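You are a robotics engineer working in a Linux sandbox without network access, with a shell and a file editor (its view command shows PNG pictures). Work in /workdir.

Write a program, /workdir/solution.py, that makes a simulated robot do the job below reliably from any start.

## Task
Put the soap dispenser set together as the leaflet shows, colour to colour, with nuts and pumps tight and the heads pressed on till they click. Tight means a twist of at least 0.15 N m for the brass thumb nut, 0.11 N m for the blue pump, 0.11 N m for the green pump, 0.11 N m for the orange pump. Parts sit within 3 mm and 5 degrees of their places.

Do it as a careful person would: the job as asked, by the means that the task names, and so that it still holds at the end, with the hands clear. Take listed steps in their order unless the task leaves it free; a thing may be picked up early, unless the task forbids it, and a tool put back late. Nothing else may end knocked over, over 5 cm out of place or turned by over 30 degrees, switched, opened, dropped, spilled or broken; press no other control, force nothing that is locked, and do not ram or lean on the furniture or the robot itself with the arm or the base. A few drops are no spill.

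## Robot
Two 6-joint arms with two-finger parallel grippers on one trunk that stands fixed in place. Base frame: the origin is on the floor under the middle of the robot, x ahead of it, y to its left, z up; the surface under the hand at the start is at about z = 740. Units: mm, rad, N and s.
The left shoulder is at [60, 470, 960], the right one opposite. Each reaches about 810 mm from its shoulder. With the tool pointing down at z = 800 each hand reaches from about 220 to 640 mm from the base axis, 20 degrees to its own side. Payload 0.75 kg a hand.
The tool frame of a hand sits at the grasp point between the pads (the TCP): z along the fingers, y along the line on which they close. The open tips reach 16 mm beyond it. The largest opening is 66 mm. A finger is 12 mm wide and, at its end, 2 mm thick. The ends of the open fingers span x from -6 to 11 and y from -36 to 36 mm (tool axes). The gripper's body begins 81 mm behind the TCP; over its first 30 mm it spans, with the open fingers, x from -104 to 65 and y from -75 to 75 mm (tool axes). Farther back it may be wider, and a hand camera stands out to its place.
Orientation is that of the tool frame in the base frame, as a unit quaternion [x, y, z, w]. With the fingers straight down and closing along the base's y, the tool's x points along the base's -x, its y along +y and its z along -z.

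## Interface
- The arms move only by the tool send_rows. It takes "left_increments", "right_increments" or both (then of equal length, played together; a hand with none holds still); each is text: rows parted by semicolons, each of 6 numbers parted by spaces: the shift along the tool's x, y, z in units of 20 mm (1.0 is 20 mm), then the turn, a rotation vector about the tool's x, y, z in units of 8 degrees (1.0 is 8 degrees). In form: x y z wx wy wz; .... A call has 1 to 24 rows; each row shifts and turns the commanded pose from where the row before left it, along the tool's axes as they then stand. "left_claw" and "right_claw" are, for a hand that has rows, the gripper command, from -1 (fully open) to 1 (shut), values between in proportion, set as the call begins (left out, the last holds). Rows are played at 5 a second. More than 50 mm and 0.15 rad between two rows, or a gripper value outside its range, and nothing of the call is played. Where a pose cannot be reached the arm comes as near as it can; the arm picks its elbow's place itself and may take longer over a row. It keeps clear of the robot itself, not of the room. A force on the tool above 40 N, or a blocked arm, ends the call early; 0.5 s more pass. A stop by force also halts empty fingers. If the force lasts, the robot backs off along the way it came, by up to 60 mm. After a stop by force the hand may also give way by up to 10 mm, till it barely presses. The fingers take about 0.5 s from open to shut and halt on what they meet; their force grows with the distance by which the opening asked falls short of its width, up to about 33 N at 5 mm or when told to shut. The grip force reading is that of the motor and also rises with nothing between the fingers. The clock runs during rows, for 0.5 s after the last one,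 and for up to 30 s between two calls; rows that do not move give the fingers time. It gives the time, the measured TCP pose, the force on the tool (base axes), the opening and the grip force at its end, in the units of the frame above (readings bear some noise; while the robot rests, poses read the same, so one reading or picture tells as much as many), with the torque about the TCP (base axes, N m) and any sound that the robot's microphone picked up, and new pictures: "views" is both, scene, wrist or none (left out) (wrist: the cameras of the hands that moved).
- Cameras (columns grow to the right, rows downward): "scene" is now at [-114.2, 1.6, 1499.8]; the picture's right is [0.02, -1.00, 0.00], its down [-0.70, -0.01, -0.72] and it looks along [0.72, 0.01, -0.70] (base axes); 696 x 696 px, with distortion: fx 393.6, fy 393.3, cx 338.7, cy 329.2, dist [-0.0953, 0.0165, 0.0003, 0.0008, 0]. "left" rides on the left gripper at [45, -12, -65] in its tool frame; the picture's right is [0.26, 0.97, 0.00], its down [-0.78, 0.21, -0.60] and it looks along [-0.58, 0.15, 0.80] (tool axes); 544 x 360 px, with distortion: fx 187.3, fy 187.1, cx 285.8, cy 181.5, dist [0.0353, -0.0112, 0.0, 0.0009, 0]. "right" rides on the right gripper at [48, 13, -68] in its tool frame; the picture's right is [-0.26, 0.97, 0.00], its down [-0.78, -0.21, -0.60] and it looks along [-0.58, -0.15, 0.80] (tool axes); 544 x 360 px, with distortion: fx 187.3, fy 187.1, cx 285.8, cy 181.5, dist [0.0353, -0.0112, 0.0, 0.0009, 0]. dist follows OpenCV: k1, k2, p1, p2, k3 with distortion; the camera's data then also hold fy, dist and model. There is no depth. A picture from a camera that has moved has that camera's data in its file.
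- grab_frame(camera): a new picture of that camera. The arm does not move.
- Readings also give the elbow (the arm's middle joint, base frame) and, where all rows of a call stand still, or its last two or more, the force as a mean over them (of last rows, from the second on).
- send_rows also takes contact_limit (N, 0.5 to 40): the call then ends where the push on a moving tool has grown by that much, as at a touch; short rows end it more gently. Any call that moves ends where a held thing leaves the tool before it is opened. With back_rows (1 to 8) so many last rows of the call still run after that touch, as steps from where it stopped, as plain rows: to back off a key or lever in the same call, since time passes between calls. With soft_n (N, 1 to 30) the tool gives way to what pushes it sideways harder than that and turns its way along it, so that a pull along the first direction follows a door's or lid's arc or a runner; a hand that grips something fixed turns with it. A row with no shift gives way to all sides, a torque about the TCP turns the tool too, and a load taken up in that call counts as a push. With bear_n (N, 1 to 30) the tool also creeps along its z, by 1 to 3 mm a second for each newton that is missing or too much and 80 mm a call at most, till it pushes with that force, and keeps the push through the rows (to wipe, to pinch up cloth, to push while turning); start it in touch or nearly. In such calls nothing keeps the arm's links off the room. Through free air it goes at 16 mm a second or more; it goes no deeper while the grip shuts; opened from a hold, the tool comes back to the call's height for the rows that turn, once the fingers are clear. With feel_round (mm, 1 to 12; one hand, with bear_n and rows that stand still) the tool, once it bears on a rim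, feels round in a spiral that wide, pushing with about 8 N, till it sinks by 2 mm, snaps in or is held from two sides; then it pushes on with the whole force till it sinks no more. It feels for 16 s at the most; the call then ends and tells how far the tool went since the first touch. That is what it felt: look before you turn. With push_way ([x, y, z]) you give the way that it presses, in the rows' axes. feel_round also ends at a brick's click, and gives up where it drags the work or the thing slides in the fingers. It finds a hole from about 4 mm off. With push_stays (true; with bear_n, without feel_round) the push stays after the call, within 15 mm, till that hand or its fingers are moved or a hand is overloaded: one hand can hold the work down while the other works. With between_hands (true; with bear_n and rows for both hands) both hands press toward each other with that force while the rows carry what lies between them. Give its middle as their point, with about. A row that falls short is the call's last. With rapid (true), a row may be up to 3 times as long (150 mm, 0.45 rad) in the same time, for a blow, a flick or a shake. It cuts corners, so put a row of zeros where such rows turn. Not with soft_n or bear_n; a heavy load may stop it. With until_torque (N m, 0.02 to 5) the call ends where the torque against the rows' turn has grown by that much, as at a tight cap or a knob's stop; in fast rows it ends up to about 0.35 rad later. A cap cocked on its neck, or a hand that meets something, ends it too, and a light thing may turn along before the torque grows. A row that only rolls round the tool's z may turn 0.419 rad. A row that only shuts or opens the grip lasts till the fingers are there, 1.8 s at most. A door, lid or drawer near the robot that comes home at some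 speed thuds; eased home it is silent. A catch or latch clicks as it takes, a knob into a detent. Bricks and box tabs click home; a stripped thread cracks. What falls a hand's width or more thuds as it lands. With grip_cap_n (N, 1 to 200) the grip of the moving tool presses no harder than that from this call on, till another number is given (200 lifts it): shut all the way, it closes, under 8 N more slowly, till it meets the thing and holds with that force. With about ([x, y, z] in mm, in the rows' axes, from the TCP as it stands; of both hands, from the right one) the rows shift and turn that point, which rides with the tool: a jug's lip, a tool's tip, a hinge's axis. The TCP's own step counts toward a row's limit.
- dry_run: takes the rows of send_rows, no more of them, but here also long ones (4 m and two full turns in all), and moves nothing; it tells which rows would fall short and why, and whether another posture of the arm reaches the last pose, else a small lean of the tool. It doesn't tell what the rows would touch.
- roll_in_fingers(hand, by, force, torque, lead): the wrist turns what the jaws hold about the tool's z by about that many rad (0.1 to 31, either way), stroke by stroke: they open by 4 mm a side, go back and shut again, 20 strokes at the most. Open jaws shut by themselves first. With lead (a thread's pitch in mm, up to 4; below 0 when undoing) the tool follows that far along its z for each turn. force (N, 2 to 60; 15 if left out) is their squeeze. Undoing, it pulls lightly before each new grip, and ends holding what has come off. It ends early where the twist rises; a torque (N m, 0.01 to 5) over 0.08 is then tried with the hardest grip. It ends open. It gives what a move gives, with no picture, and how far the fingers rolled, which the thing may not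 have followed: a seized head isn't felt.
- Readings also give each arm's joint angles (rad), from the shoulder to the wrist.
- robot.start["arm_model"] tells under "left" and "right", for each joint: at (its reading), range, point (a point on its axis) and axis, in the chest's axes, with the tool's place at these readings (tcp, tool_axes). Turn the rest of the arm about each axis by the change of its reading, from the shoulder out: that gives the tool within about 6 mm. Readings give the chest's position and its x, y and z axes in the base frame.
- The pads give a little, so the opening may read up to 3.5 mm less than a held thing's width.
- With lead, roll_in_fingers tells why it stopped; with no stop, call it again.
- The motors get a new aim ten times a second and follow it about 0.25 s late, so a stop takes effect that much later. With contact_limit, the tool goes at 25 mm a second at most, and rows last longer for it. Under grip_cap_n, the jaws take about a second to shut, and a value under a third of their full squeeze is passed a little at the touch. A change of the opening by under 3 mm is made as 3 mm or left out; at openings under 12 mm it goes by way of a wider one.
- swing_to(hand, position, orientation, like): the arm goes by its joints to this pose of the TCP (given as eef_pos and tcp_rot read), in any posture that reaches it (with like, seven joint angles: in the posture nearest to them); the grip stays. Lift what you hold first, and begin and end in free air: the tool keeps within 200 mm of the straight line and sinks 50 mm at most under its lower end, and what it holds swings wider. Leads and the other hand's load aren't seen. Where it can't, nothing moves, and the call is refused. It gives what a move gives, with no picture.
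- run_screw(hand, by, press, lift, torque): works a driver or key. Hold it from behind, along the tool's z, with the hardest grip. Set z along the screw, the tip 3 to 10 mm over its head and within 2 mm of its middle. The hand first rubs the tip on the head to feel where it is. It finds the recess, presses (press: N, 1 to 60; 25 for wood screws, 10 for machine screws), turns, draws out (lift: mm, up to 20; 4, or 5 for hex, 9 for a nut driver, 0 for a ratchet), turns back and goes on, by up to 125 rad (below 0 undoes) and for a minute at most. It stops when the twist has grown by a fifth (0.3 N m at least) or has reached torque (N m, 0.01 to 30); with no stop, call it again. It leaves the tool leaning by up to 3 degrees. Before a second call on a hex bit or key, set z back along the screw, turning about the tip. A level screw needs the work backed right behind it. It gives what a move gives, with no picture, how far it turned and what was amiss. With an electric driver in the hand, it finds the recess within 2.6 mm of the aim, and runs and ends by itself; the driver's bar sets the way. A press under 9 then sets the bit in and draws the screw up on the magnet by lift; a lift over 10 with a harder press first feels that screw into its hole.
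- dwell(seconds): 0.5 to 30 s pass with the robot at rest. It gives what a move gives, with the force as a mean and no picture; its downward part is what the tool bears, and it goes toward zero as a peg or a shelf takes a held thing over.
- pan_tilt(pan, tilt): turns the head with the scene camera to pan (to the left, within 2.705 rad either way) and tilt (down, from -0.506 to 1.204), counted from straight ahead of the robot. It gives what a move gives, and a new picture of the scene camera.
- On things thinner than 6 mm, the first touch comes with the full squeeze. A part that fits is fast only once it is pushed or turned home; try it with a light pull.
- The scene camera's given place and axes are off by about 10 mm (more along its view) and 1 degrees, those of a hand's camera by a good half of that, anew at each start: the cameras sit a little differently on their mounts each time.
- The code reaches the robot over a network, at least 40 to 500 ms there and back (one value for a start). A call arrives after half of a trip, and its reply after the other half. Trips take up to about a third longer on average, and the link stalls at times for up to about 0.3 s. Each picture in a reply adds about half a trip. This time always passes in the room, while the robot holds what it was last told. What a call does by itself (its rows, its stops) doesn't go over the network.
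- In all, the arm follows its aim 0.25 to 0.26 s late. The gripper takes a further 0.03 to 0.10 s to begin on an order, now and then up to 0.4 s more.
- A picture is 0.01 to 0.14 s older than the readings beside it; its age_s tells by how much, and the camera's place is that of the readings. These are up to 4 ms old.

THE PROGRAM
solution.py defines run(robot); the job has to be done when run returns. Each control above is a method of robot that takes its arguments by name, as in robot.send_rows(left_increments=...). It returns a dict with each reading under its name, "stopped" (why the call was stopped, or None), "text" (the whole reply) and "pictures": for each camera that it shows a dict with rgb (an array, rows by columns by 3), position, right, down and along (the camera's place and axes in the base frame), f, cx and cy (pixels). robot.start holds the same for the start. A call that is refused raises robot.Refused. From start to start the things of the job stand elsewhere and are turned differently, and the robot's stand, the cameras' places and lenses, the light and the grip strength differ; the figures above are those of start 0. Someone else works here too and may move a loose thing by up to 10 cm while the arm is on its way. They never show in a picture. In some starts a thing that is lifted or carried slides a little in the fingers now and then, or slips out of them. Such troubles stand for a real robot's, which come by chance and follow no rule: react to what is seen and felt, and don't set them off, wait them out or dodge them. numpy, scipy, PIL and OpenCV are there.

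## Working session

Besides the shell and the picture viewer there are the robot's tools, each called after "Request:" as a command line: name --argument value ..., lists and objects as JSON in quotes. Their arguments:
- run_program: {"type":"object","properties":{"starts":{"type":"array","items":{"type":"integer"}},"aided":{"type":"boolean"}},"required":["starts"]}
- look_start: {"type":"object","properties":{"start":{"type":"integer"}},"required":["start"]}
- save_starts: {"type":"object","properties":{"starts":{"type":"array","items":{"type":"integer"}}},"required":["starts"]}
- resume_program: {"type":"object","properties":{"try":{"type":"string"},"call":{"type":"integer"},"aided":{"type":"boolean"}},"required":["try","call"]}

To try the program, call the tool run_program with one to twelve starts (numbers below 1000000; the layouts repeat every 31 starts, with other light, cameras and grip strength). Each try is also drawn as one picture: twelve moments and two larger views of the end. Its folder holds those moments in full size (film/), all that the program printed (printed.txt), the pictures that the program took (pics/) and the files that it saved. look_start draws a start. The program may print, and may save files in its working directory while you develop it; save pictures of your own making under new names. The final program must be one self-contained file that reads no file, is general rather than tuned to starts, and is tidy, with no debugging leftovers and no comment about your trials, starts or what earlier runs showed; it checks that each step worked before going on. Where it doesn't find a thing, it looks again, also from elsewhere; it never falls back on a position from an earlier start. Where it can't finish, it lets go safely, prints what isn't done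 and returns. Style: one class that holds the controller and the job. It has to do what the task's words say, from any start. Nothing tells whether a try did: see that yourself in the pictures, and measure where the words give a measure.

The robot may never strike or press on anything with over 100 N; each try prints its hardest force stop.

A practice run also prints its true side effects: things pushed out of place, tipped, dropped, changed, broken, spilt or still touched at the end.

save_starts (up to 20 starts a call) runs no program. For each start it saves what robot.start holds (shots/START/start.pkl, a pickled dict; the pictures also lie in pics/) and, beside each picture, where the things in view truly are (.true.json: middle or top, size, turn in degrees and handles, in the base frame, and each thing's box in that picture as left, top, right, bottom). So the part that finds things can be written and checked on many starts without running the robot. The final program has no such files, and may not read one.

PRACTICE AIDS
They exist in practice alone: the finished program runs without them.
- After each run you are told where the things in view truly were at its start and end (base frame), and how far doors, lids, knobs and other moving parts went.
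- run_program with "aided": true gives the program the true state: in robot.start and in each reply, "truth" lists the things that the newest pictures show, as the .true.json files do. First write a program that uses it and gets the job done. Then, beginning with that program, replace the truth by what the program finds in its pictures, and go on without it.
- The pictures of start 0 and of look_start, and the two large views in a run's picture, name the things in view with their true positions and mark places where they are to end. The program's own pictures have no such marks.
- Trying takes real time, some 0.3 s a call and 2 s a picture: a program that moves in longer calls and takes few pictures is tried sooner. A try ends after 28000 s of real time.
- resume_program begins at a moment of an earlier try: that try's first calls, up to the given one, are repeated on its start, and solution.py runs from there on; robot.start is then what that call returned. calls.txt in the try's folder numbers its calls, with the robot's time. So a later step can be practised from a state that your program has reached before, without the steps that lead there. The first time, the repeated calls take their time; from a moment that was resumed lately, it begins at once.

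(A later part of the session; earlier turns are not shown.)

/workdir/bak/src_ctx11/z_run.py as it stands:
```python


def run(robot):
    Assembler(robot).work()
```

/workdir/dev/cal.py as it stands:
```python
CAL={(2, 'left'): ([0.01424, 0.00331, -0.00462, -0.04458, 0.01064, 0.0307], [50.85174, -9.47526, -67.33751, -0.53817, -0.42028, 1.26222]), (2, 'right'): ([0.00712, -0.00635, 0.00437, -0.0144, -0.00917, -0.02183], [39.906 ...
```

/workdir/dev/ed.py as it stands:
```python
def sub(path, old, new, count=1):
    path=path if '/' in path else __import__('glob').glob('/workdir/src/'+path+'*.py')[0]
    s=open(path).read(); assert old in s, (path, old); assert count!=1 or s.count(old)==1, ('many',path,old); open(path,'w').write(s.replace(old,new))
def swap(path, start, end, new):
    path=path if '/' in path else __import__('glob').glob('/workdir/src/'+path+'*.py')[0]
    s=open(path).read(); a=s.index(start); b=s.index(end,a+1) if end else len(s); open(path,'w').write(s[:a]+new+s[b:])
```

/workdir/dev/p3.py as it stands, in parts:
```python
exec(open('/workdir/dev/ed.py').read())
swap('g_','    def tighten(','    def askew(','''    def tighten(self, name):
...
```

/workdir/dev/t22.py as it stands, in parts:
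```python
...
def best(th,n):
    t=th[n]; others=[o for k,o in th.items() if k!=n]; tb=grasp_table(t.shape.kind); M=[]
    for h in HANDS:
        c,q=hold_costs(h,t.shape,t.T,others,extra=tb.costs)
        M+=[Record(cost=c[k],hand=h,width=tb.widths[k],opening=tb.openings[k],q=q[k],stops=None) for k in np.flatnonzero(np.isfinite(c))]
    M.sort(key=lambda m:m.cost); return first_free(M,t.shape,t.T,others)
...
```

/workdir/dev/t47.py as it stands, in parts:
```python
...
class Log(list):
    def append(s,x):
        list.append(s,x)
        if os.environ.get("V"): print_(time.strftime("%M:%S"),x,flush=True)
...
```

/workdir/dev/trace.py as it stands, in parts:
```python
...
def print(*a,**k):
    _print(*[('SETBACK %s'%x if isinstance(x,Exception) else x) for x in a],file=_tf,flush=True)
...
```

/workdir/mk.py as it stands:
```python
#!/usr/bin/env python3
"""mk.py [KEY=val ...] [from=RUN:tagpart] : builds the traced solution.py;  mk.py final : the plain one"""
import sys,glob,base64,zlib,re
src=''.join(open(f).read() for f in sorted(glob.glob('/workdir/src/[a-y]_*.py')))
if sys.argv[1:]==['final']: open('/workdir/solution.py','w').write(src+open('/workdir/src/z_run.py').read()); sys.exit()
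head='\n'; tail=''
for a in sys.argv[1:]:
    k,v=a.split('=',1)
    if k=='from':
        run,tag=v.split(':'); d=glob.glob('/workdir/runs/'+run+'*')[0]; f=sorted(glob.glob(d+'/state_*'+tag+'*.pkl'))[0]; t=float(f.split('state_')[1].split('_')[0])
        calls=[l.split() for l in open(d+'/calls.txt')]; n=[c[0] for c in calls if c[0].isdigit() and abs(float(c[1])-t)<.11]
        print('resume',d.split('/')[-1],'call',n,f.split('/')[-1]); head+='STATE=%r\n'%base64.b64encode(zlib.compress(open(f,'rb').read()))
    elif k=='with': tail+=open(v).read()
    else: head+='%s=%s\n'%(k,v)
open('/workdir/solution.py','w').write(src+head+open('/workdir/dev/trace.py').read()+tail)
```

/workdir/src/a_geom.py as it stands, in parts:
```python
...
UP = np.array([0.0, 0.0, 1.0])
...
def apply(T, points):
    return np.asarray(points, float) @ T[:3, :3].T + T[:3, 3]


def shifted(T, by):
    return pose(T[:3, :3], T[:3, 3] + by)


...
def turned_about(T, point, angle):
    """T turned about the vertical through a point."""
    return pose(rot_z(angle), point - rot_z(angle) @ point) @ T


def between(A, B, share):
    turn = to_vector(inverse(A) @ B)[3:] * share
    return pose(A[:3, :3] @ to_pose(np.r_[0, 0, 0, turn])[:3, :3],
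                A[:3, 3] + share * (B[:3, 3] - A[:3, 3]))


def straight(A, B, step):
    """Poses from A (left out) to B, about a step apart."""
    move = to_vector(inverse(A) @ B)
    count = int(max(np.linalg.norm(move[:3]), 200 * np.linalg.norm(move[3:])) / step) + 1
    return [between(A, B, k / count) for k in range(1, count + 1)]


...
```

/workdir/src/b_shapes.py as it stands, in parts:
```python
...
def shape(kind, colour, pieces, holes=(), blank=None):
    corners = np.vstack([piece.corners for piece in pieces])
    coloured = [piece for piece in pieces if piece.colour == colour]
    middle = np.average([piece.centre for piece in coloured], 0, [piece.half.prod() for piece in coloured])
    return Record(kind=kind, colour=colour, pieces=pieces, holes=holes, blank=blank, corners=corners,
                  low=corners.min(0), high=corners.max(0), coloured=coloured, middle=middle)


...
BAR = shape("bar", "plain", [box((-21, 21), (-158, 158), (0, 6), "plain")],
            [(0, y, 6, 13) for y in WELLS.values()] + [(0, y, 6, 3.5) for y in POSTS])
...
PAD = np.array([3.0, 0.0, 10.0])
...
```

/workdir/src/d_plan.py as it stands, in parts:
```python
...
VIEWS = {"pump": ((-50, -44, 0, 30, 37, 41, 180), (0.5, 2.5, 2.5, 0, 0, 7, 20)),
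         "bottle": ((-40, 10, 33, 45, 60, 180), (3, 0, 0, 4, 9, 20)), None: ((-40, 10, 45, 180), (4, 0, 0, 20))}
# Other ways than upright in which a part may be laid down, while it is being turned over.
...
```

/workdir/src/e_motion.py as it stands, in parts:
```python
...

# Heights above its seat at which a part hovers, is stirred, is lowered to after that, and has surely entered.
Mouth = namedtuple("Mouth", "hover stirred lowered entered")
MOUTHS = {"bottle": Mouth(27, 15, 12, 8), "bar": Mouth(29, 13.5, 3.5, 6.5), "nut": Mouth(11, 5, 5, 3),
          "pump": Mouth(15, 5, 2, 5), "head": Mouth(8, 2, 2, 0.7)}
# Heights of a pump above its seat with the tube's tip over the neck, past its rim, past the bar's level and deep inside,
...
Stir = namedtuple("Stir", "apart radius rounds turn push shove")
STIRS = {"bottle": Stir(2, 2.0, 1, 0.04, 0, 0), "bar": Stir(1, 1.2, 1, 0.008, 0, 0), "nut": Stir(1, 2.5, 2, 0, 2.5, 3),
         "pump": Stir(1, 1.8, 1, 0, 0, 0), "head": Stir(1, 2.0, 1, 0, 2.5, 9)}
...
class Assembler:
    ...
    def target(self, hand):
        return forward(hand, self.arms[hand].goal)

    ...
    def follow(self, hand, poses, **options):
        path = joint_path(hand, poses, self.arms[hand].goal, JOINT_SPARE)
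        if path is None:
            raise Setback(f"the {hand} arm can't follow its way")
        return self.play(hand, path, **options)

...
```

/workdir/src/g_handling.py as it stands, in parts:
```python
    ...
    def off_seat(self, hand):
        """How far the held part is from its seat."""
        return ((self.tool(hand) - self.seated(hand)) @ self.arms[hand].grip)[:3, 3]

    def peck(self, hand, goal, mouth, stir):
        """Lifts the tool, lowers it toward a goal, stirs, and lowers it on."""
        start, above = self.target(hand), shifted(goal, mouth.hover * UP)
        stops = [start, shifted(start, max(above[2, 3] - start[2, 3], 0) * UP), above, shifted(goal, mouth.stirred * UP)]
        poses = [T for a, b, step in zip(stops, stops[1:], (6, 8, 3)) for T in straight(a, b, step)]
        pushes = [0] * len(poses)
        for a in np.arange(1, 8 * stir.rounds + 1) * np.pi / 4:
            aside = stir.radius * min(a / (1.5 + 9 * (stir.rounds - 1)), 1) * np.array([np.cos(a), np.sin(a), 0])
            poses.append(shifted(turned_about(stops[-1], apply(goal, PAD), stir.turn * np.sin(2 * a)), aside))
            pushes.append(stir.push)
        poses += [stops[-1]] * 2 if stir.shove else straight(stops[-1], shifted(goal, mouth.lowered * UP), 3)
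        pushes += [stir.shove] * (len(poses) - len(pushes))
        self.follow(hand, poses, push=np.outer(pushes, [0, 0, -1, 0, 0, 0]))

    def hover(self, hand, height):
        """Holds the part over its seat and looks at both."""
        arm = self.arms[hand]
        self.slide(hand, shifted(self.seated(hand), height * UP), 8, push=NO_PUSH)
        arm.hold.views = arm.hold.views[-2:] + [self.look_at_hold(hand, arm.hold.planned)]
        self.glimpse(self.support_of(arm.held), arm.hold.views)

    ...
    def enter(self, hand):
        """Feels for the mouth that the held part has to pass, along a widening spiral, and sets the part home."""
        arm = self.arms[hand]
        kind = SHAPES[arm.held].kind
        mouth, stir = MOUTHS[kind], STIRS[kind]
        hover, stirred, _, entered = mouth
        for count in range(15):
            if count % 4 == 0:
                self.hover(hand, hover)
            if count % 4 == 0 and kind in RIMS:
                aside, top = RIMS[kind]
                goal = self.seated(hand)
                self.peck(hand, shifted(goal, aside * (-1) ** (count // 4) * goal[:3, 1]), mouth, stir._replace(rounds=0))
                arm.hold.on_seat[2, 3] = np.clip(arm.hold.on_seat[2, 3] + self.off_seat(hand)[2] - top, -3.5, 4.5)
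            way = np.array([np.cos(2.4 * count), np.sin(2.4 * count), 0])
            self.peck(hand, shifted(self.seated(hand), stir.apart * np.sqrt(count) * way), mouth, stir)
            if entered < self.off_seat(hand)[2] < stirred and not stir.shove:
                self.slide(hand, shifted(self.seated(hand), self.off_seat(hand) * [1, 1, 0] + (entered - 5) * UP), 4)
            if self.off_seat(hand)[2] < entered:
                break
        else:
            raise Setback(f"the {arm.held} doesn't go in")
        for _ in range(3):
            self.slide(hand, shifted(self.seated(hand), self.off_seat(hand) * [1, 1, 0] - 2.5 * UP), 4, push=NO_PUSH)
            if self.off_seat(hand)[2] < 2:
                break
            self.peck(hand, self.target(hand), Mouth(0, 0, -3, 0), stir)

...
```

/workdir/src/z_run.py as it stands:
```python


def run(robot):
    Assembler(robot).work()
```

```bash
cd /workdir && python - <<'E'
exec(open('dev/ed.py').read())
sub('e','''# Heights above its seat at which a part hovers, is stirred, is lowered to after that, and has surely entered.
Mouth = namedtuple("Mouth", "hover stirred lowered entered")
MOUTHS = {"bottle": Mouth(27, 15, 12, 8), "bar": Mouth(29, 13.5, 3.5, 6.5), "nut": Mouth(11, 5, 5, 3),
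          "pump": Mouth(15, 5, 2, 5), "head": Mouth(8, 2, 2, 0.7)}''','''# Heights above its seat at which a part hovers, between which it is stirred, and at which it has surely entered.
Mouth = namedtuple("Mouth", "hover upper lower entered")
MOUTHS = {"bottle": Mouth(27, 15, 15, 8), "bar": Mouth(29, 21, 5, 6.5), "nut": Mouth(11, 5, 5, 3),
          "pump": Mouth(15, 5, 5, 5), "head": Mouth(8, 2, 2, 0.7)}''')
sub('e','"bar": Stir(1, 1.2, 1, 0.008, 0, 0)','"bar": Stir(0.7, 4.0, 2, 0.035, 0, 0)')
swap('g','    def peck(','    def hover(','''    def peck(self, hand, goal, mouth, stir):
        """Lifts the tool, lowers it toward a goal, stirs, and lowers it on."""
        start, above, below = self.target(hand), shifted(goal, mouth.hover * UP), shifted(goal, mouth.lower * UP)
        stops = [start, shifted(start, max(above[2, 3] - start[2, 3], 0) * UP), above, shifted(goal, mouth.upper * UP)]
        poses = [T for a, b, step in zip(stops, stops[1:], (6, 8, 3)) for T in straight(a, b, step)]
        pushes = [0] * len(poses)
        for a in np.arange(1, 8 * stir.rounds + 1) * np.pi / 4:
            level, width = between(stops[-1], below, a / (2 * np.pi * stir.rounds)), min(a / (9 * stir.rounds - 7.5), 1)
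            poses.append(shifted(turned_about(level, apply(goal, PAD), width * stir.turn * np.sin(2 * a)),
                                 width * stir.radius * np.array([np.cos(a), np.sin(a), 0])))
            pushes.append(stir.push)
        poses += [below] * 2 if stir.shove else straight(below, shifted(below, -3 * UP), 3)
        pushes += [stir.shove] * (len(poses) - len(pushes))
        self.follow(hand, poses, push=np.outer(pushes, [0, 0, -1, 0, 0, 0]))

''')
sub('g','        hover, stirred, _, entered = mouth\n','        hover, upper, _, entered = mouth\n')
sub('g','if entered < self.off_seat(hand)[2] < stirred and not stir.shove:','if entered < self.off_seat(hand)[2] < min(upper, entered + 7) and not stir.shove:')
sub('g','self.peck(hand, self.target(hand), Mouth(0, 0, -3, 0), stir)','self.peck(hand, self.target(hand), Mouth(0, 0, 0, 0), stir)')
E
grep -v refit runs/064_start135/trace.txt | awk '/SEAT orange bottle/{f=1} f' | head -48 | cut -c1-100;  for r in runs/063_* runs/064_*; do echo $r $(awk '/SEAT .* bottle/{f=1;n=0} f&&/ peck/{n++} /DONE .* bottle|SETBACK/{if(f)printf "%d ",n; f=0}' $r/trace.txt); done | tr '\n' ';' | sed 's/runs\///g'
```

```text
 220 SEAT orange bottle left c5 w22 tilt64 e0.78
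 230  grip 0.81/0.3 gap 20.7 d [-0.1 -0.  -0. ] [-0.  0. -0.] err [ 2.1 -6.1 -3.2] l0/7
 230  PEEK left stand
 233   grip 0.81/0.3 gap 20.7 d [ 0.1 -0.  -0. ] [ 0. -0.  0.] err [ 1.3 -6.4 -3.4] l0/7
 237  grip 0.81/0.3 gap 20.7 d [-0.1  0.  -0. ] [-0. -0. -0.] err [ 2.1 -5.1 -3.2] l0/7
 241  peck [ 0.5 -1.7 17.2]
 245  peck [-0.1 -0.8 17.6]
 249  peck [ 2.1 -4.2 16.1]
 254  peck [ 1.5  1.3 17.1]
 255  grip 0.78/0.3 gap 20.5 d [0.2 0.  0. ] [-0. -0. -0.] err [ 2.2 -6.2 -3.9] l0/7
 259  peck [-2.  -0.7 18.5]
 264  peck [ 3.4 -3.5 16.5]
 268  peck [ 0.7  4.2 18.3]
 273  peck [-2.6 -5.7 17.1]
 274  grip 0.78/0.1 gap 20.5 d [-0.   0.1  0.5] [0. 0. 0.] err [ 1.7 -5.6 -4. ] l0/6
 278  peck [ 4.8  0.4 16.8]
 282  peck [-2.6  2.3 17.7]
 286  peck [ 3.  -6.  14.9]
 292  peck [ 1.3  4.1 16.9]
 294  grip 0.80/0.1 gap 20.5 d [0.1 0.  0. ] [-0. -0. -0.] err [ 1.2 -5.1 -4.3] l0/6
 298  peck [-4.1 -1.8 17.5]
 303  peck [ 4.9 -4.2 15.5]
 307  peck [-2.9  6.1 18.1]
SETBACK the orange bottle doesn't go in
 309 RECOVER orange bottle
 311  SEARCH stand
 335   found stand [ 1.6  1.  -0.6] l0/0
 335 LAY_DOWN left left c6 w22 tilt64 e1.05
 345  grip 0.66/0.1 gap 20.5 d [ 0.1 -0.   0. ] [ 0. -0.  0.] err [-2.6 -3.9 -4.7] l1/6
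 352  SEARCH orange bottle
 372   found orange bottle [1.4 0.8 1.3] l0/0
 372 REACH_FOR orange bottle right c1 w22 tilt10 e1.68
 389 grip 0.72/0.7 gap 20.5 d [ 0.3 -0.2  1. ] [-1.  0. -1.] err [ 1.8  1.4 -0.7] l1/0
 392 grip 0.72/1.1 gap 20.5 d [ 0.1 -0.1  0.7] [-0. -0. -0.] err [ 2.9  1.  -1.4] l1/1
 392 SEAT orange bottle right c1 w22 tilt10 e1.10
 395  grip 0.78/1.1 gap 20.5 d [ 0.   0.3 -0.1] [ 0.  0. -0.] err [ 2.4  1.9 -1.5] l0/0
 397  grip 0.75/1.2 gap 20.5 d [0.2 0.  0. ] [-0. -0. -0.] err [ 1.9  1.3 -1.3] l0/0
 401  peck [ 0.3  0.6 12.9]
 406  LEAVE right orange bottle
 410 DONE orange bottle [ 0.  1. 70.] yaw 181.0 tilt 0 stand [518.0, -50.0] -90.0 bottle 91.0 real 5
 410 REACH_FOR green bottle right c7 w22 tilt50 e0.97
 422 grip 0.84/0.5 gap 20.5 d [-0.6  0.1  0.4] [ 2. -0.  1.] err [ 4.7  2.5 -1. ] l2/0
 426 grip 0.73/0.6 gap 20.5 d [-0.3 -0.1  0.6] [0. 0. 0.] err [ 5.2  2.6 -1.6] l1/0
 426 LAY_DOWN right right c6 w22 tilt50 e1.95
 432  grip 0.78/0.7 gap 20.5 d [ 0.3  0.  -0.3] [0. 0. 0.] err [ 1.3  4.5 -1.1] l0/2
 440  SEARCH green bottle
 456   found green bottle [1.7 1.  0.9] l0/0
 456 REACH_FOR green bottle right c1 w22 tilt30 e1.83
063_start124 1 1 1;063_start128 1 1 2;063_start132;063_start135 15 1 1 1;063_start136 1 1 1;063_start137 4 1 1;063_start152 3 2 1;063_start153 14 1 1;064_start124 3 2 1;064_start135 15 1 1 2;064_start152 1 4 1;064_start153 1 2 1;064_start70 1 2 2;064_start77 2 1 1;
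```

```bash
cd /workdir && head -14 runs/064_start135/trace.txt | cut -c1-120; grep -v refit runs/063_start153/trace.txt | head -14 | cut -c1-120; cat src/c_wsearch.py | sed -n '/^def fit_grip/,$p'
```

```text
 171 REACH_FOR orange bottle left c6 w22 tilt70 e1.45
 209  refit orange bottle 0.66/0.1 d [ 1.1 -1.7 -0.4] err [-0.1 -0.1  0.3] l0/0
 211  refit orange bottle 0.73/0.3 d [-0.5 -0.5 -0.3] err [-0.3 -0.4  0. ] l1/0
 211  refit left nut 0.61/-0.2 d [ 0.7  0.5 -0. ] err [-0.2  0.   1.3] l0/0
 215 grip 0.65/0.2 gap 20.7 d [ 0.6  0.4 -0.7] [-4.  6. -2.] err [-5.9 -2.8  0.4] l7/1
 220 grip 0.64/0.3 gap 20.7 d [ 0. -0.  0.] [-0.  0. -0.] err [-6.  -2.2  0.3] l8/0
 220 SEAT orange bottle left c5 w22 tilt64 e0.78
 230  grip 0.81/0.3 gap 20.7 d [-0.1 -0.  -0. ] [-0.  0. -0.] err [ 2.1 -6.1 -3.2] l0/7
 230  refit stand 0.25/0.2 d [0. 0. 0.] err [ 1.4  1.2 -0.2] l0/0
 230  PEEK left stand
 233   grip 0.81/0.3 gap 20.7 d [ 0.1 -0.  -0. ] [ 0. -0.  0.] err [ 1.3 -6.4 -3.4] l0/7
 235  refit stand 0.84/-0.3 d [-1.6 -0.5 -0.5] err [-0.3  0.7 -0.7] l0/0
 237  grip 0.81/0.3 gap 20.7 d [-0.1  0.  -0. ] [-0. -0. -0.] err [ 2.1 -5.1 -3.2] l0/7
 237  refit stand 0.83/-0.2 d [ 0.2  0.2 -0.6] err [-0.1  0.9 -1.3] l0/0
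 183 REACH_FOR green pump left c12 w30 tilt40 e0.84
 228 grip 0.83/0.1 gap 28.8 d [-0.1 -0.  -1.4] [0. 0. 0.] err [ 1.  -2.3 -0.7] l87/88
 232 grip 0.88/0.2 gap 28.8 d [-0.2 -0.   0.1] [-0.  0. -0.] err [ 2.1 -2.3 -1.4] l87/88
 232 LAY_DOWN left left c8 w30 tilt41 e1.32
 239  grip 0.88/0.2 gap 28.7 d [ 0.1  0.1 -0.1] [-0.  0. -0.] err [ 2.  -1.6 -1.5] l88/89
 247  SEARCH green pump
 262   found green pump [ 3.2 -0.8 -1.4] l89/88
 262 REACH_FOR orange head right c9 w26 tilt20 e1.12
 285 grip 0.86/0.7 gap 24.5 d [ 0.1  0.1 -0.2] [0. 0. 1.] err [ 0.4 -0.7 -1.1] l0/0
 288 grip 0.84/0.7 gap 24.5 d [ 0.  0. -0.] [0. 0. 0.] err [ 0.6 -1.3 -1.2] l0/0
 288 LAY_DOWN right right c7 w26 tilt20 e2.20
 297  grip 0.84/0.8 gap 24.5 d [0. 0. 0.] [-0. -0. -0.] err [ 0.1  0.  -0.7] l0/0
 305  SEARCH orange head
 319   found orange head [-0.1 -0.4  0.3] l0/0
def fit_grip(view, shape, tool, grip, swell, blockers):
    """Fits a held part near the grip that it had; the fit says if it has turned or slid since.

    A part slides mostly up or down. The first fit of a grip, which has no swell yet, allows for more of a turn,
    since the fingers right the part; of those that lie flat on the table only pumps and heads move much in that.
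    """
    def fit_from(guess, shifts, turn, reaches=(12, 8, 5, 3, 2)):
        pads, start = tool @ pose(None, PAD), inverse(pose(None, PAD)) @ grip
        fit = fit_shape([view], shape, lambda x: shifted(pads @ to_pose(np.r_[0, 0, 0, x[3:]] + guess) @ start, x[:3]),
                        np.r_[shifts, [turn] * 3], reaches, blockers, swell or (0.0, 0.8))
        fit.slid = turn > 0.05
        return fit

    steady = fit_from(np.zeros(6), (1, 1, 1), 0.01 if swell else 0.025, (8, 5, 3, 2))
    if not swell and shape.kind not in ("pump", "head") and steady.share > 0.45:
        return steady
    guesses = [np.zeros(6)]
    moved = np.linalg.norm(steady.x[:3]) > 2.5 or np.linalg.norm(steady.x[3:]) > 0.07
    if (moved or steady.share < 0.55) and shape is not BAR:
        guesses += [size * way for way in np.diag([5, 0, 5, 0.2, 0, 0.2]) if way.any() for size in (1, -1, 2, -2)]
        guesses += [turn * np.eye(6)[4] for turn in np.arange(-0.6, 0.61, 0.075)]
    if steady.share < 0.3 and shape is not BAR:
        guesses += [(x, 0, z, 0, turn, 0) for x, z in ((0, 0), (6, 0), (-6, 0), (0, 6)) for turn in np.arange(-1.2, 1.21, 0.15)]
    fits = [fit_from(guess, (2.5, 2.5, 5) if swell else (4, 4, 3), 0.1) for guess in guesses]
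    best = max(fits, key=lambda fit: fit.share + 0.05 * (fit is fits[0]))
    return best if best.share > steady.share + (0.15 if shape is BAR else 0.1) else fits[0] if moved else steady


def part_guesses(views, masks, shape, rest, spot, floor):
    """The headings that best explain the colour at a spot, for a part that rests in a given way."""
    upright = abs(rest[2, 2]) > 0.99
    span = {"nut": 1, "bottle": 180}.get(shape.kind, 360) if upright else 360
    poses = [pose(rot_z(turn)) @ rest for turn in np.radians(np.arange(0, span, 4 if shape.kind == "pump" else 20))]
    poses = [shifted(T, np.r_[(spot - apply(T, shape.middle))[:2], floor]) for T in poses]
    bonus = tube_contrast(views, poses) if shape.kind == "pump" else np.zeros(len(poses))
    guesses = []
    for k in np.argsort(-bonus)[:18]:
        covers, shifts = zip(*(overlap(view, *mask, shape, poses[k]) for view, mask in zip(views, masks)))
        guesses.append((np.mean(covers) + bonus[k], shifted(poses[k], np.average(shifts, 0, np.add(covers, 0.01)))))
    guesses.sort(key=lambda guess: -guess[0])
    rivals = [guess for guess in guesses if np.linalg.norm(to_vector(inverse(guess[1]) @ guesses[0][1])[3:]) > 0.5]
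    return [T for score, T in guesses[:1] + rivals[:1] if score > max(0.15, guesses[0][0] - 0.1)]


def views_of_spot(views, masks, spot, things, count=5):
    """The nearest views that show colour at a spot, with their masks; those with a clear sight come first."""
    around = spot + ring(4, 4, 0, sides=6)
    ranks = {}
    for k, view in enumerate(views):
        pixels = project(view, around)
        if (spot - view.T[:3, 3]) @ view.T[:3, 2] > 10 and (in_sight(view, pixels) * sample(masks[k][0], pixels, 0)).any():
            wide = spot + ring(18, 18, 0, sides=6)
            clear = (in_sight(view, project(view, wide)) & unobstructed(view, wide, things)).mean()
            ranks[k] = np.linalg.norm(view.T[:3, 3] - spot) * (2 - clear)
    chosen = [k for k in sorted(ranks, key=ranks.get)[:count] if ranks[k] < 2.5 * min(ranks.values())]
    return [views[k] for k in chosen], [masks[k] for k in chosen]


def find_part(views, shape, things, centre, reach, floor=None):
    """The best fit of a part that is none of the known things, scored from 0 to 1; None if no colour shows.

    With a floor, the part lies on something of about that height, perhaps at a slant, and not on the table.
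    """
    masks = [unexplained(view, shape.colour, things, labels=not floor) for view in views]
    levels = ((70, 6), (25, 6), (35, 20)) if shape.kind == "bottle" else ((15, 6),)
    spread = (4, 4, 6, 0.15, 0.15, 0.2) if floor else None
    fits = []
    for spot in [spot for height, blur in levels
                 for spot in colour_spots(views, masks, (floor or TABLE) + height, centre, reach, blur)]:
        near, near_masks = views_of_spot(views, masks, spot, things)
        for way, rest in enumerate(RESTING[shape.kind] if near else ()):
            for T in part_guesses(near, near_masks, shape, rest, spot, floor or ground(things, spot)):
                fit = fit_part(near, shape, T, spread, reaches=(5, 3, 2), blockers=things)
                if shape.kind == "bottle" and fit.share > 0.25:
                    fit = max(fit, fit_part(near, shape, fit.T, spread, reaches=(14, 10, 7, 5, 3, 2), blockers=things),
                              key=lambda fit: fit.share)
                fit.cover = np.mean([overlap(view, *mask, shape, fit.T)[0] for view, mask in zip(near, near_masks)])
                fit.score = fit.share * np.sqrt(fit.cover) * (0.85 if way else 1.0)
                fits.append(fit)
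    return max(fits, key=lambda fit: fit.score, default=None)
```

```bash
cd /workdir && cat dev/p.py dev/v.py; ls runs/064_start135/pics | wc -l; ls runs/064_start135/ | head -20; awk '$2>205 && $2<222' runs/064_start135/calls.txt | cut -c1-150; cat dev/off.py | head -40
```

```text
import cv2,numpy as np,glob,sys
run,a,b=sys.argv[1],int(sys.argv[2]),int(sys.argv[3]); num=lambda f:int(f.split('/')[-1].split('_')[0])
fs=[f for f in sorted(glob.glob('/workdir/runs/%s*/pics/*.png'%run),key=num) if a<=num(f)<=b and 'scene' not in f][:6]
ims=[cv2.putText(cv2.imread(f),f.split('/')[-1],(5,20),0,.6,(0,255,255),2) for f in fs]; ims+=[0*ims[0]]*(len(ims)%2)
cv2.imwrite('/workdir/v/m.png',np.vstack([np.hstack(ims[i:i+2]) for i in range(0,len(ims),2)]))
exec(open('/workdir/dev/off.py').read())
SHI={**SHAPES,'leaflet':LEAFLET,'rest':REST}
def state(run,tag='end'):
    d=pickle.load(open(sorted(glob.glob('/workdir/runs/'+run+'*/state_*'+tag+'*.pkl'))[-1],'rb'))
    for t in d['things'].values(): t.shape=SHI[t.shape]
    return Record(**d)
def logs(run):
    Lg=load(run); thaw([e['view'] for e in Lg]); return Lg
def pic(e,scale=1.0,crop=False):
    v=e['view']; tag='%.0f %s %s %.2f'%(e['time'],e['tag'],e['shape'],e['share'])
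    return draw(v,SHI[e['shape']],e['T'],size=crop,pad=30,tag=tag) if crop else overlay(v,[(SHI[e['shape']],e['T'])],scale,tag)
if __name__=='__main__' and len(sys.argv)>2 and sys.argv[0].endswith('v.py'):
    # v.py RUN 'python filter on e' [crop px] [max]
    Lg=[e for e in logs(sys.argv[1]) if eval(sys.argv[2],dict(e=e,t=e['time'],**e))]; crop=int(sys.argv[3]) if len(sys.argv)>3 else 0
    Lg=Lg[-int(sys.argv[4]) if len(sys.argv)>4 else -6:]; grid([pic(e,1.0,crop) for e in Lg],min(len(Lg),1200//crop if crop else 2))
916
calls.txt
film
film.png
log.pkl
pics
printed.txt
solution.py
state_00170.9_fit_orange_bottle.pkl
state_00309.1_recover.pkl
state_00410.0_fit_green_bottle.pkl
state_00493.2_fit_blue_bottle.pkl
state_00532.0_fit_neck_bar.pkl
state_00789.1_recover.pkl
state_01209.3_recover.pkl
state_01517.0_recover.pkl
state_02018.9_recover.pkl
state_02351.2_recover.pkl
state_02675.6_recover.pkl
state_02910.6_recover.pkl
trace.txt
120 205.3 s swing_to
121 206.7 s swing_to
122 208.0 s swing_to
123 208.8 s send_rows
124 210.0 s send_rows
125 210.8 s send_rows
126 212.7 s send_rows
127 213.9 s send_rows
128 214.7 s send_rows
129 219.3 s send_rows
130 220.0 s send_rows
131 221.3 s swing_to
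import pickle,sys,glob,time,json
for f in sorted(glob.glob('/workdir/src/[a-y]_*.py')): pass
exec(''.join(open(f).read() for f in sorted(glob.glob('/workdir/src/[a-y]_*.py')))+open('/workdir/dev/cal.py').read()+open('/workdir/dev/lab.py').read())
np.set_printoptions(suppress=True,linewidth=190,precision=2)
def load(run): return pickle.load(open(glob.glob('/workdir/runs/'+run+'*/log.pkl')[0],'rb'))
def thaw(V):
    for v in V: v.rgb=v.rgb.astype('float32'); v.layers={}
    return V
def truth(start): return json.load(open(glob.glob('/workdir/shots/%d/pics/*scene.true.json'%start)[0]))['things']
def image(v): return (255*(v.rgb[...,::-1].clip(0,255)/255)**.8).astype('uint8')
def overlay(v,items,scale=1.25,tag=''):
    im=cv2.resize(image(v),None,fx=scale,fy=scale,interpolation=cv2.INTER_CUBIC)
    for s,T in items:
        try: P,px,n,c=outline(v,s,T,spacing=3)
        except ValueError: continue
        for p in ((px+.5)*scale-.5).round().astype(int): cv2.circle(im,tuple(map(int,p)),0,(255,0,255),-1)
    cv2.putText(im,tag,(5,14),0,.5,(0,0,255)); return im
def draw(v,s,T,scale=3,pad=15,size=None,tag=''):
    P,px,n,c=outline(v,s,T,spacing=2); im=image(v)
    if not len(px): return np.zeros((10,10,3),'uint8')
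    a=np.maximum(px.min(0)-pad,0).astype(int); b=(px.max(0)+pad).astype(int); im=im[a[1]:b[1],a[0]:b[0]]
    if size: scale=size/max(im.shape[:2])
    im=cv2.resize(im,None,fx=scale,fy=scale,interpolation=cv2.INTER_CUBIC)
    for p in ((px-a+.5)*scale-.5).round().astype(int): cv2.circle(im,tuple(map(int,p)),0,(255,0,255),-1)
    cv2.putText(im,tag,(3,12),0,.4,(0,0,255)); return im
def grid(ims,n,out='/workdir/v/m.png'):
    ims=list(ims); h=max(i.shape[0] for i in ims); w=max(i.shape[1] for i in ims)
    ims=[np.pad(i,((0,h-i.shape[0]),(0,w-i.shape[1]),(0,0))) for i in ims]; ims+=[ims[0]*0]*(-len(ims)%n)
    cv2.imwrite(out,np.vstack([np.hstack(ims[i:i+n]) for i in range(0,len(ims),n)]))
```

```bash
cd /workdir && ls runs/064_start135/pics | grep -E '^(12[0-9]|13[0-9])_' | tr '\n' ' '; ls runs/064_start135/pics | head -70 | tail -14 | tr '\n' ' '; cat runs/064_start135/pics/$(ls runs/064_start135/pics | grep json | head -31 | tail -1) | cut -c1-600; sed -n '/^def new_view/,/^def /p;/^def outline/,/^def /p;/^def match_edges/,/^def /p;/^def fit_shape/,/^def /p' src/c_vision.py
```

```text
120_right.json 120_right.png 124_right.json 124_right.png 126_right.json 126_right.png 128_right.json 128_right.png 130_right.json 130_right.png 133_right.json 133_right.png 135_right.json 135_right.png 137_right.json 137_right.png 139_right.json 139_right.png 098_left.json 098_left.png 1004_right.json 1004_right.png 1009_right.json 1009_right.png 100_left.json 100_left.png 1015_right.json 1015_right.png 1020_right.json 1020_right.png 1024_right.json 1024_right.png {"position": [535.7, -45.7, 970.6], "right": [0.9604, -0.2485, -0.1259], "down": [-0.2306, -0.9628, 0.1414], "along": [-0.1563, -0.1068, -0.982], "f": 187.3, "cx": 285.8, "cy": 181.5, "fy": 187.1, "dist": [0.0353, -0.0112, 0.0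, 0.0009, 0], "model": "radial", "age_s": 0.034}
def new_view(picture, T, near=True):
    """A picture with its lens and pose; colours are scaled so that the table is grey 128."""
    rgb = picture["rgb"].astype(np.float32)
    pixels = rgb[::3, ::3].reshape(-1, 3)
    light = pixels.mean(1)
    pixels = pixels[light > 0.7 * np.percentile(light, 85)]
    return Record(rgb=rgb * (128 / np.median(pixels, 0)), T=T, lens=np.array(picture["dist"], float),
                  K=np.array([[picture["f"], 0, picture["cx"]], [0, picture["fy"], picture["cy"]], [0, 0, 1]]),
                  hidden=np.zeros(rgb.shape[:2], np.uint8), layers={}, near=near)


def camera_pose(view, offset, mount):
def outline(view, shape, T, blockers=(), spacing=2.5):
    """The visible outline of a shape: points in its frame, their outward normals in the picture, colours."""
    eye = apply(inverse(T), view.T[:3, 3])
    found = [(np.zeros((0, 3)),) * 3 + (np.zeros(0, object),)]
    for piece in shape.pieces:
        rim = (piece.near[:, :3] @ eye + piece.near[:, 3] > 0) != (piece.far[:, :3] @ eye + piece.far[:, 3] > 0)
        if piece.colour is None or not rim.any():
            continue
        step = spacing * max(np.linalg.norm(piece.centre - eye), 60) / view.K[0, 0]
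        points, edge = along_edges(piece.start[rim], piece.end[rim], step)
        across = unit(np.cross((piece.end - piece.start)[rim][edge], points - eye))
        across *= np.sign((across * (points - piece.centre)).sum(1))[:, None]
        keep = distance_to(shape.blank, points) > 0 if shape.blank else np.ones(len(points), bool)
        for other in shape.pieces:
            if other is not piece:
                alike = other.colour == piece.colour
                keep &= ~pierces(other, eye, points, *((9.0, -0.05) if alike else (0.998, 0.3)))
        found.append((points[keep], (piece.end - piece.start)[rim][edge][keep], across[keep],
                      np.full(keep.sum(), piece.colour, object)))
    for x, y, z, radius in shape.holes:
        if unit(eye - (x, y, z))[2] * (1 if z else -1) < 0.2:
            continue
        across = ring(1, 1, 0, sides=int(8 + 1.5 * radius))
        found.append(((x, y, z) + radius * across, np.cross(UP, across), across, np.full(len(across), "plain", object)))
    points, tangents, across, colours = (np.concatenate(part) for part in zip(*found))
    pixels = project(view, points, T)
    normals = unit((project(view, points + 0.2 * unit(tangents), T) - pixels) @ [[0, 1], [-1, 0]])
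    normals *= np.sign((normals * (project(view, points + 0.2 * across, T) - pixels)).sum(1))[:, None]
    keep = in_sight(view, pixels) & (apply(inverse(view.T) @ T, points)[:, 2] > 10)
    keep[keep] = unobstructed(view, apply(T, points[keep]), blockers)
    return points[keep], pixels[keep], normals[keep], colours[keep]


def match_edges(view, shape, T, reach, blockers=()):
def match_edges(view, shape, T, reach, blockers=()):
    """Pairs the outline with the nearest fitting edges of the picture, up to reach pixels away."""
    points, pixels, normals, colours = outline(view, shape, T, blockers)
    steps = np.arange(-reach - 1.5, reach + 1.6, 0.5)
    lines = pixels[:, None] + steps[:, None] * normals[:, None]
    sideways = (normals @ [[0, 1], [-1, 0]])[:, None]
    fall = np.zeros((len(points), len(steps) - 4))
    for colour in set(colours):
        mine = colours == colour
        profile = sum(sample(layer(view, colour), lines[mine] + k * sideways[mine]) for k in (-0.8, 0, 0.8)) / 3
        drop = profile[:, :-4] - profile[:, 4:]
        if colour == "dark":
            drop *= profile[:, :-4] > -75
        fall[mine] = np.abs(drop) if colour == "plain" else drop
    steps = steps[2:-2]
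    peak = (fall[:, 1:-1] >= fall[:, :-2]) & (fall[:, 1:-1] > fall[:, 2:])
    best = 1 + np.argmax(peak * fall[:, 1:-1] * (1 - 0.6 * (steps[1:-1] / (reach + 0.5)) ** 2), 1)
    row = np.arange(len(best))
    before, top, after = fall[row, best - 1], fall[row, best], fall[row, best + 1]
    offset = steps[best] + 0.25 * np.clip((before - after) / (before - 2 * top + after - 1e-9), -1, 1)
    edges = pixels + offset[:, None] * normals
    weight = np.clip((top - 5) / 15, 0, 1) * peak[row, best - 1] * in_sight(view, edges)
    return Record(view=view, points=points, normals=normals, edges=edges, weight=weight,
                  offset=offset, colours=colours)


def edge_gaps(match, relative, swell=0.0):
def fit_shape(views, shape, place, spread, reaches=(6, 4, 3, 2), blockers=(), swell=(0.0, 0.8)):
    """Fits the pose place(x) of a shape to pictures; x is near zero, within about its spread.

    Blur and shading move all edges in or out a little. That swell, given as mean and spread in pixels,
    is fitted too, so that it isn't taken for a change of distance.
    """
    spread = np.r_[spread, swell[1]]
    x = mean = np.r_[np.zeros(len(spread) - 1), swell[0]]
    for reach in reaches:
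        matches = [match_edges(view, shape, place(x[:-1]), reach, blockers) for view in views]
        backs = [inverse(view.T) for view in views]

        def gaps(values):
            T = place(values[:-1])
            return np.concatenate([edge_gaps(m, back @ T, values[-1]) for m, back in zip(matches, backs)])

        x = robust_fit(gaps, x, mean, spread, 0.35 * reach + 0.3)
    hits = np.concatenate([m.weight * (np.abs(m.offset - np.clip(x[-1], -0.7, 0.7)) < 1.2) for m in matches])
    expected = max(len(hits) + 10, (shape.high - shape.low).max() / 4)
    return Record(T=place(x[:-1]), x=x[:-1], swell=x[-1], share=hits.sum() / expected,
                  absent=hits.sum() < 0.2 * (len(hits) - 25))


def match_fingers(views, mount):
```

```bash
cd /workdir && ls runs/064_start135/pics | grep png | sort -n | head -56 | tail -16 | tr '\n' ' '
```

```text
130_right.png 133_right.png 135_right.png 137_right.png 139_right.png 142_right.png 149_left.png 151_left.png 155_left.png 157_left.png 165_left.png 167_left.png 170_left.png 178_left.png 185_left.png 193_left.png 
```

```bash
cd /workdir && python dev/p.py 064_start135 151 167
```

```text
(no output)
```

View /workdir/v/m.png

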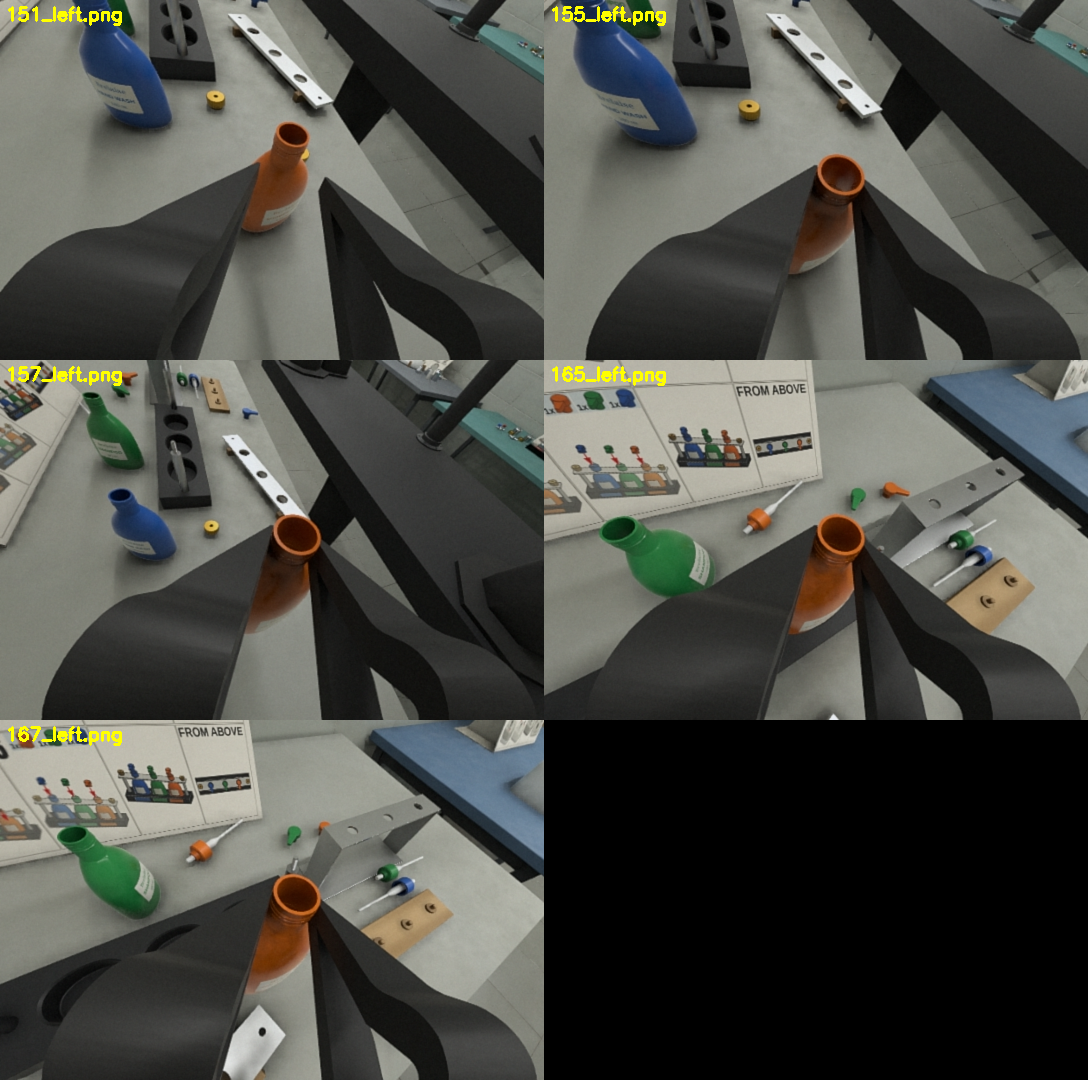

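```bash
cd /workdir && for r in runs/05[2457]_* runs/06[134]_*; do awk '/REACH_FOR .* bottle/{p=$8} /SEAT .* bottle/{f=1;n=0;t=$8} f&&/ peck/{n++} /DONE .* bottle|SETBACK/{if(f)print substr(t,5),n; f=0}' $r/trace.txt; done | python -c "
import sys,numpy as np
R=np.array([list(map(int,l.split())) for l in sys.stdin])
for a,b in ((0,15),(15,25),(25,35),(35,45),(45,55),(55,100)):
    n=R[(R[:,0]>=a)&(R[:,0]<b),1]; print(a,b,len(n),np.bincount(n) if len(n) else '')
"; grep -v refit runs/063_start153/trace.txt | grep -A4 -m1 'REACH_FOR orange bottle' | cut -c1-110
```

```text
0 15 43 [ 0 41  1  0  1]
15 25 24 [ 0 24]
25 35 38 [ 0 29  7  0  2]
35 45 32 [ 1 26  3  1  1]
45 55 13 [ 0 11  1  0  0  0  0  0  0  0  0  0  0  0  1]
55 100 11 [1 2 0 1 1 0 0 0 1 0 0 0 1 0 0 4]
 319 REACH_FOR orange bottle left c3 w22 tilt50 e1.58
 336 grip 0.74/-1.6 gap 19.2 d [-0.8  0.1  0.8] [-2. -2. -1.] err [ 0.4  0.9 -0.3] l3/0
 340 grip 0.84/-1.5 gap 19.2 d [ 0.  -0.  -0.1] [0. 0. 0.] err [ 2.   1.5 -0.4] l3/0
 340 SEAT orange bottle left c1 w22 tilt48 e0.98
 348  grip 0.71/-1.7 gap 19.2 d [-0.2 -0.3  0.1] [-0. -0. -0.] err [ 2.  -3.3  0.5] l0/3
```

```bash
cd /workdir && python - <<'E'
exec(open('dev/ed.py').read())
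sub('d','"bottle": ((-40, 10, 33, 45, 60, 180), (3, 0, 0, 4, 9, 20))','"bottle": ((-60, -48, -35, 10, 33, 45, 60), (20, 5, 2, 0, 0, 4, 20))')
sub('c_wsearch','''    return best if best.share > steady.share + (0.15 if shape is BAR else 0.1) else fits[0] if moved else steady''',
'''    margin = {"bottle": 0.25, "bar": 0.15}.get(shape.kind, 0.1)
    return best if best.share > steady.share + margin else fits[0] if moved else steady''')
E
./mk.py TRIES=6
```

```text
(no output)
```

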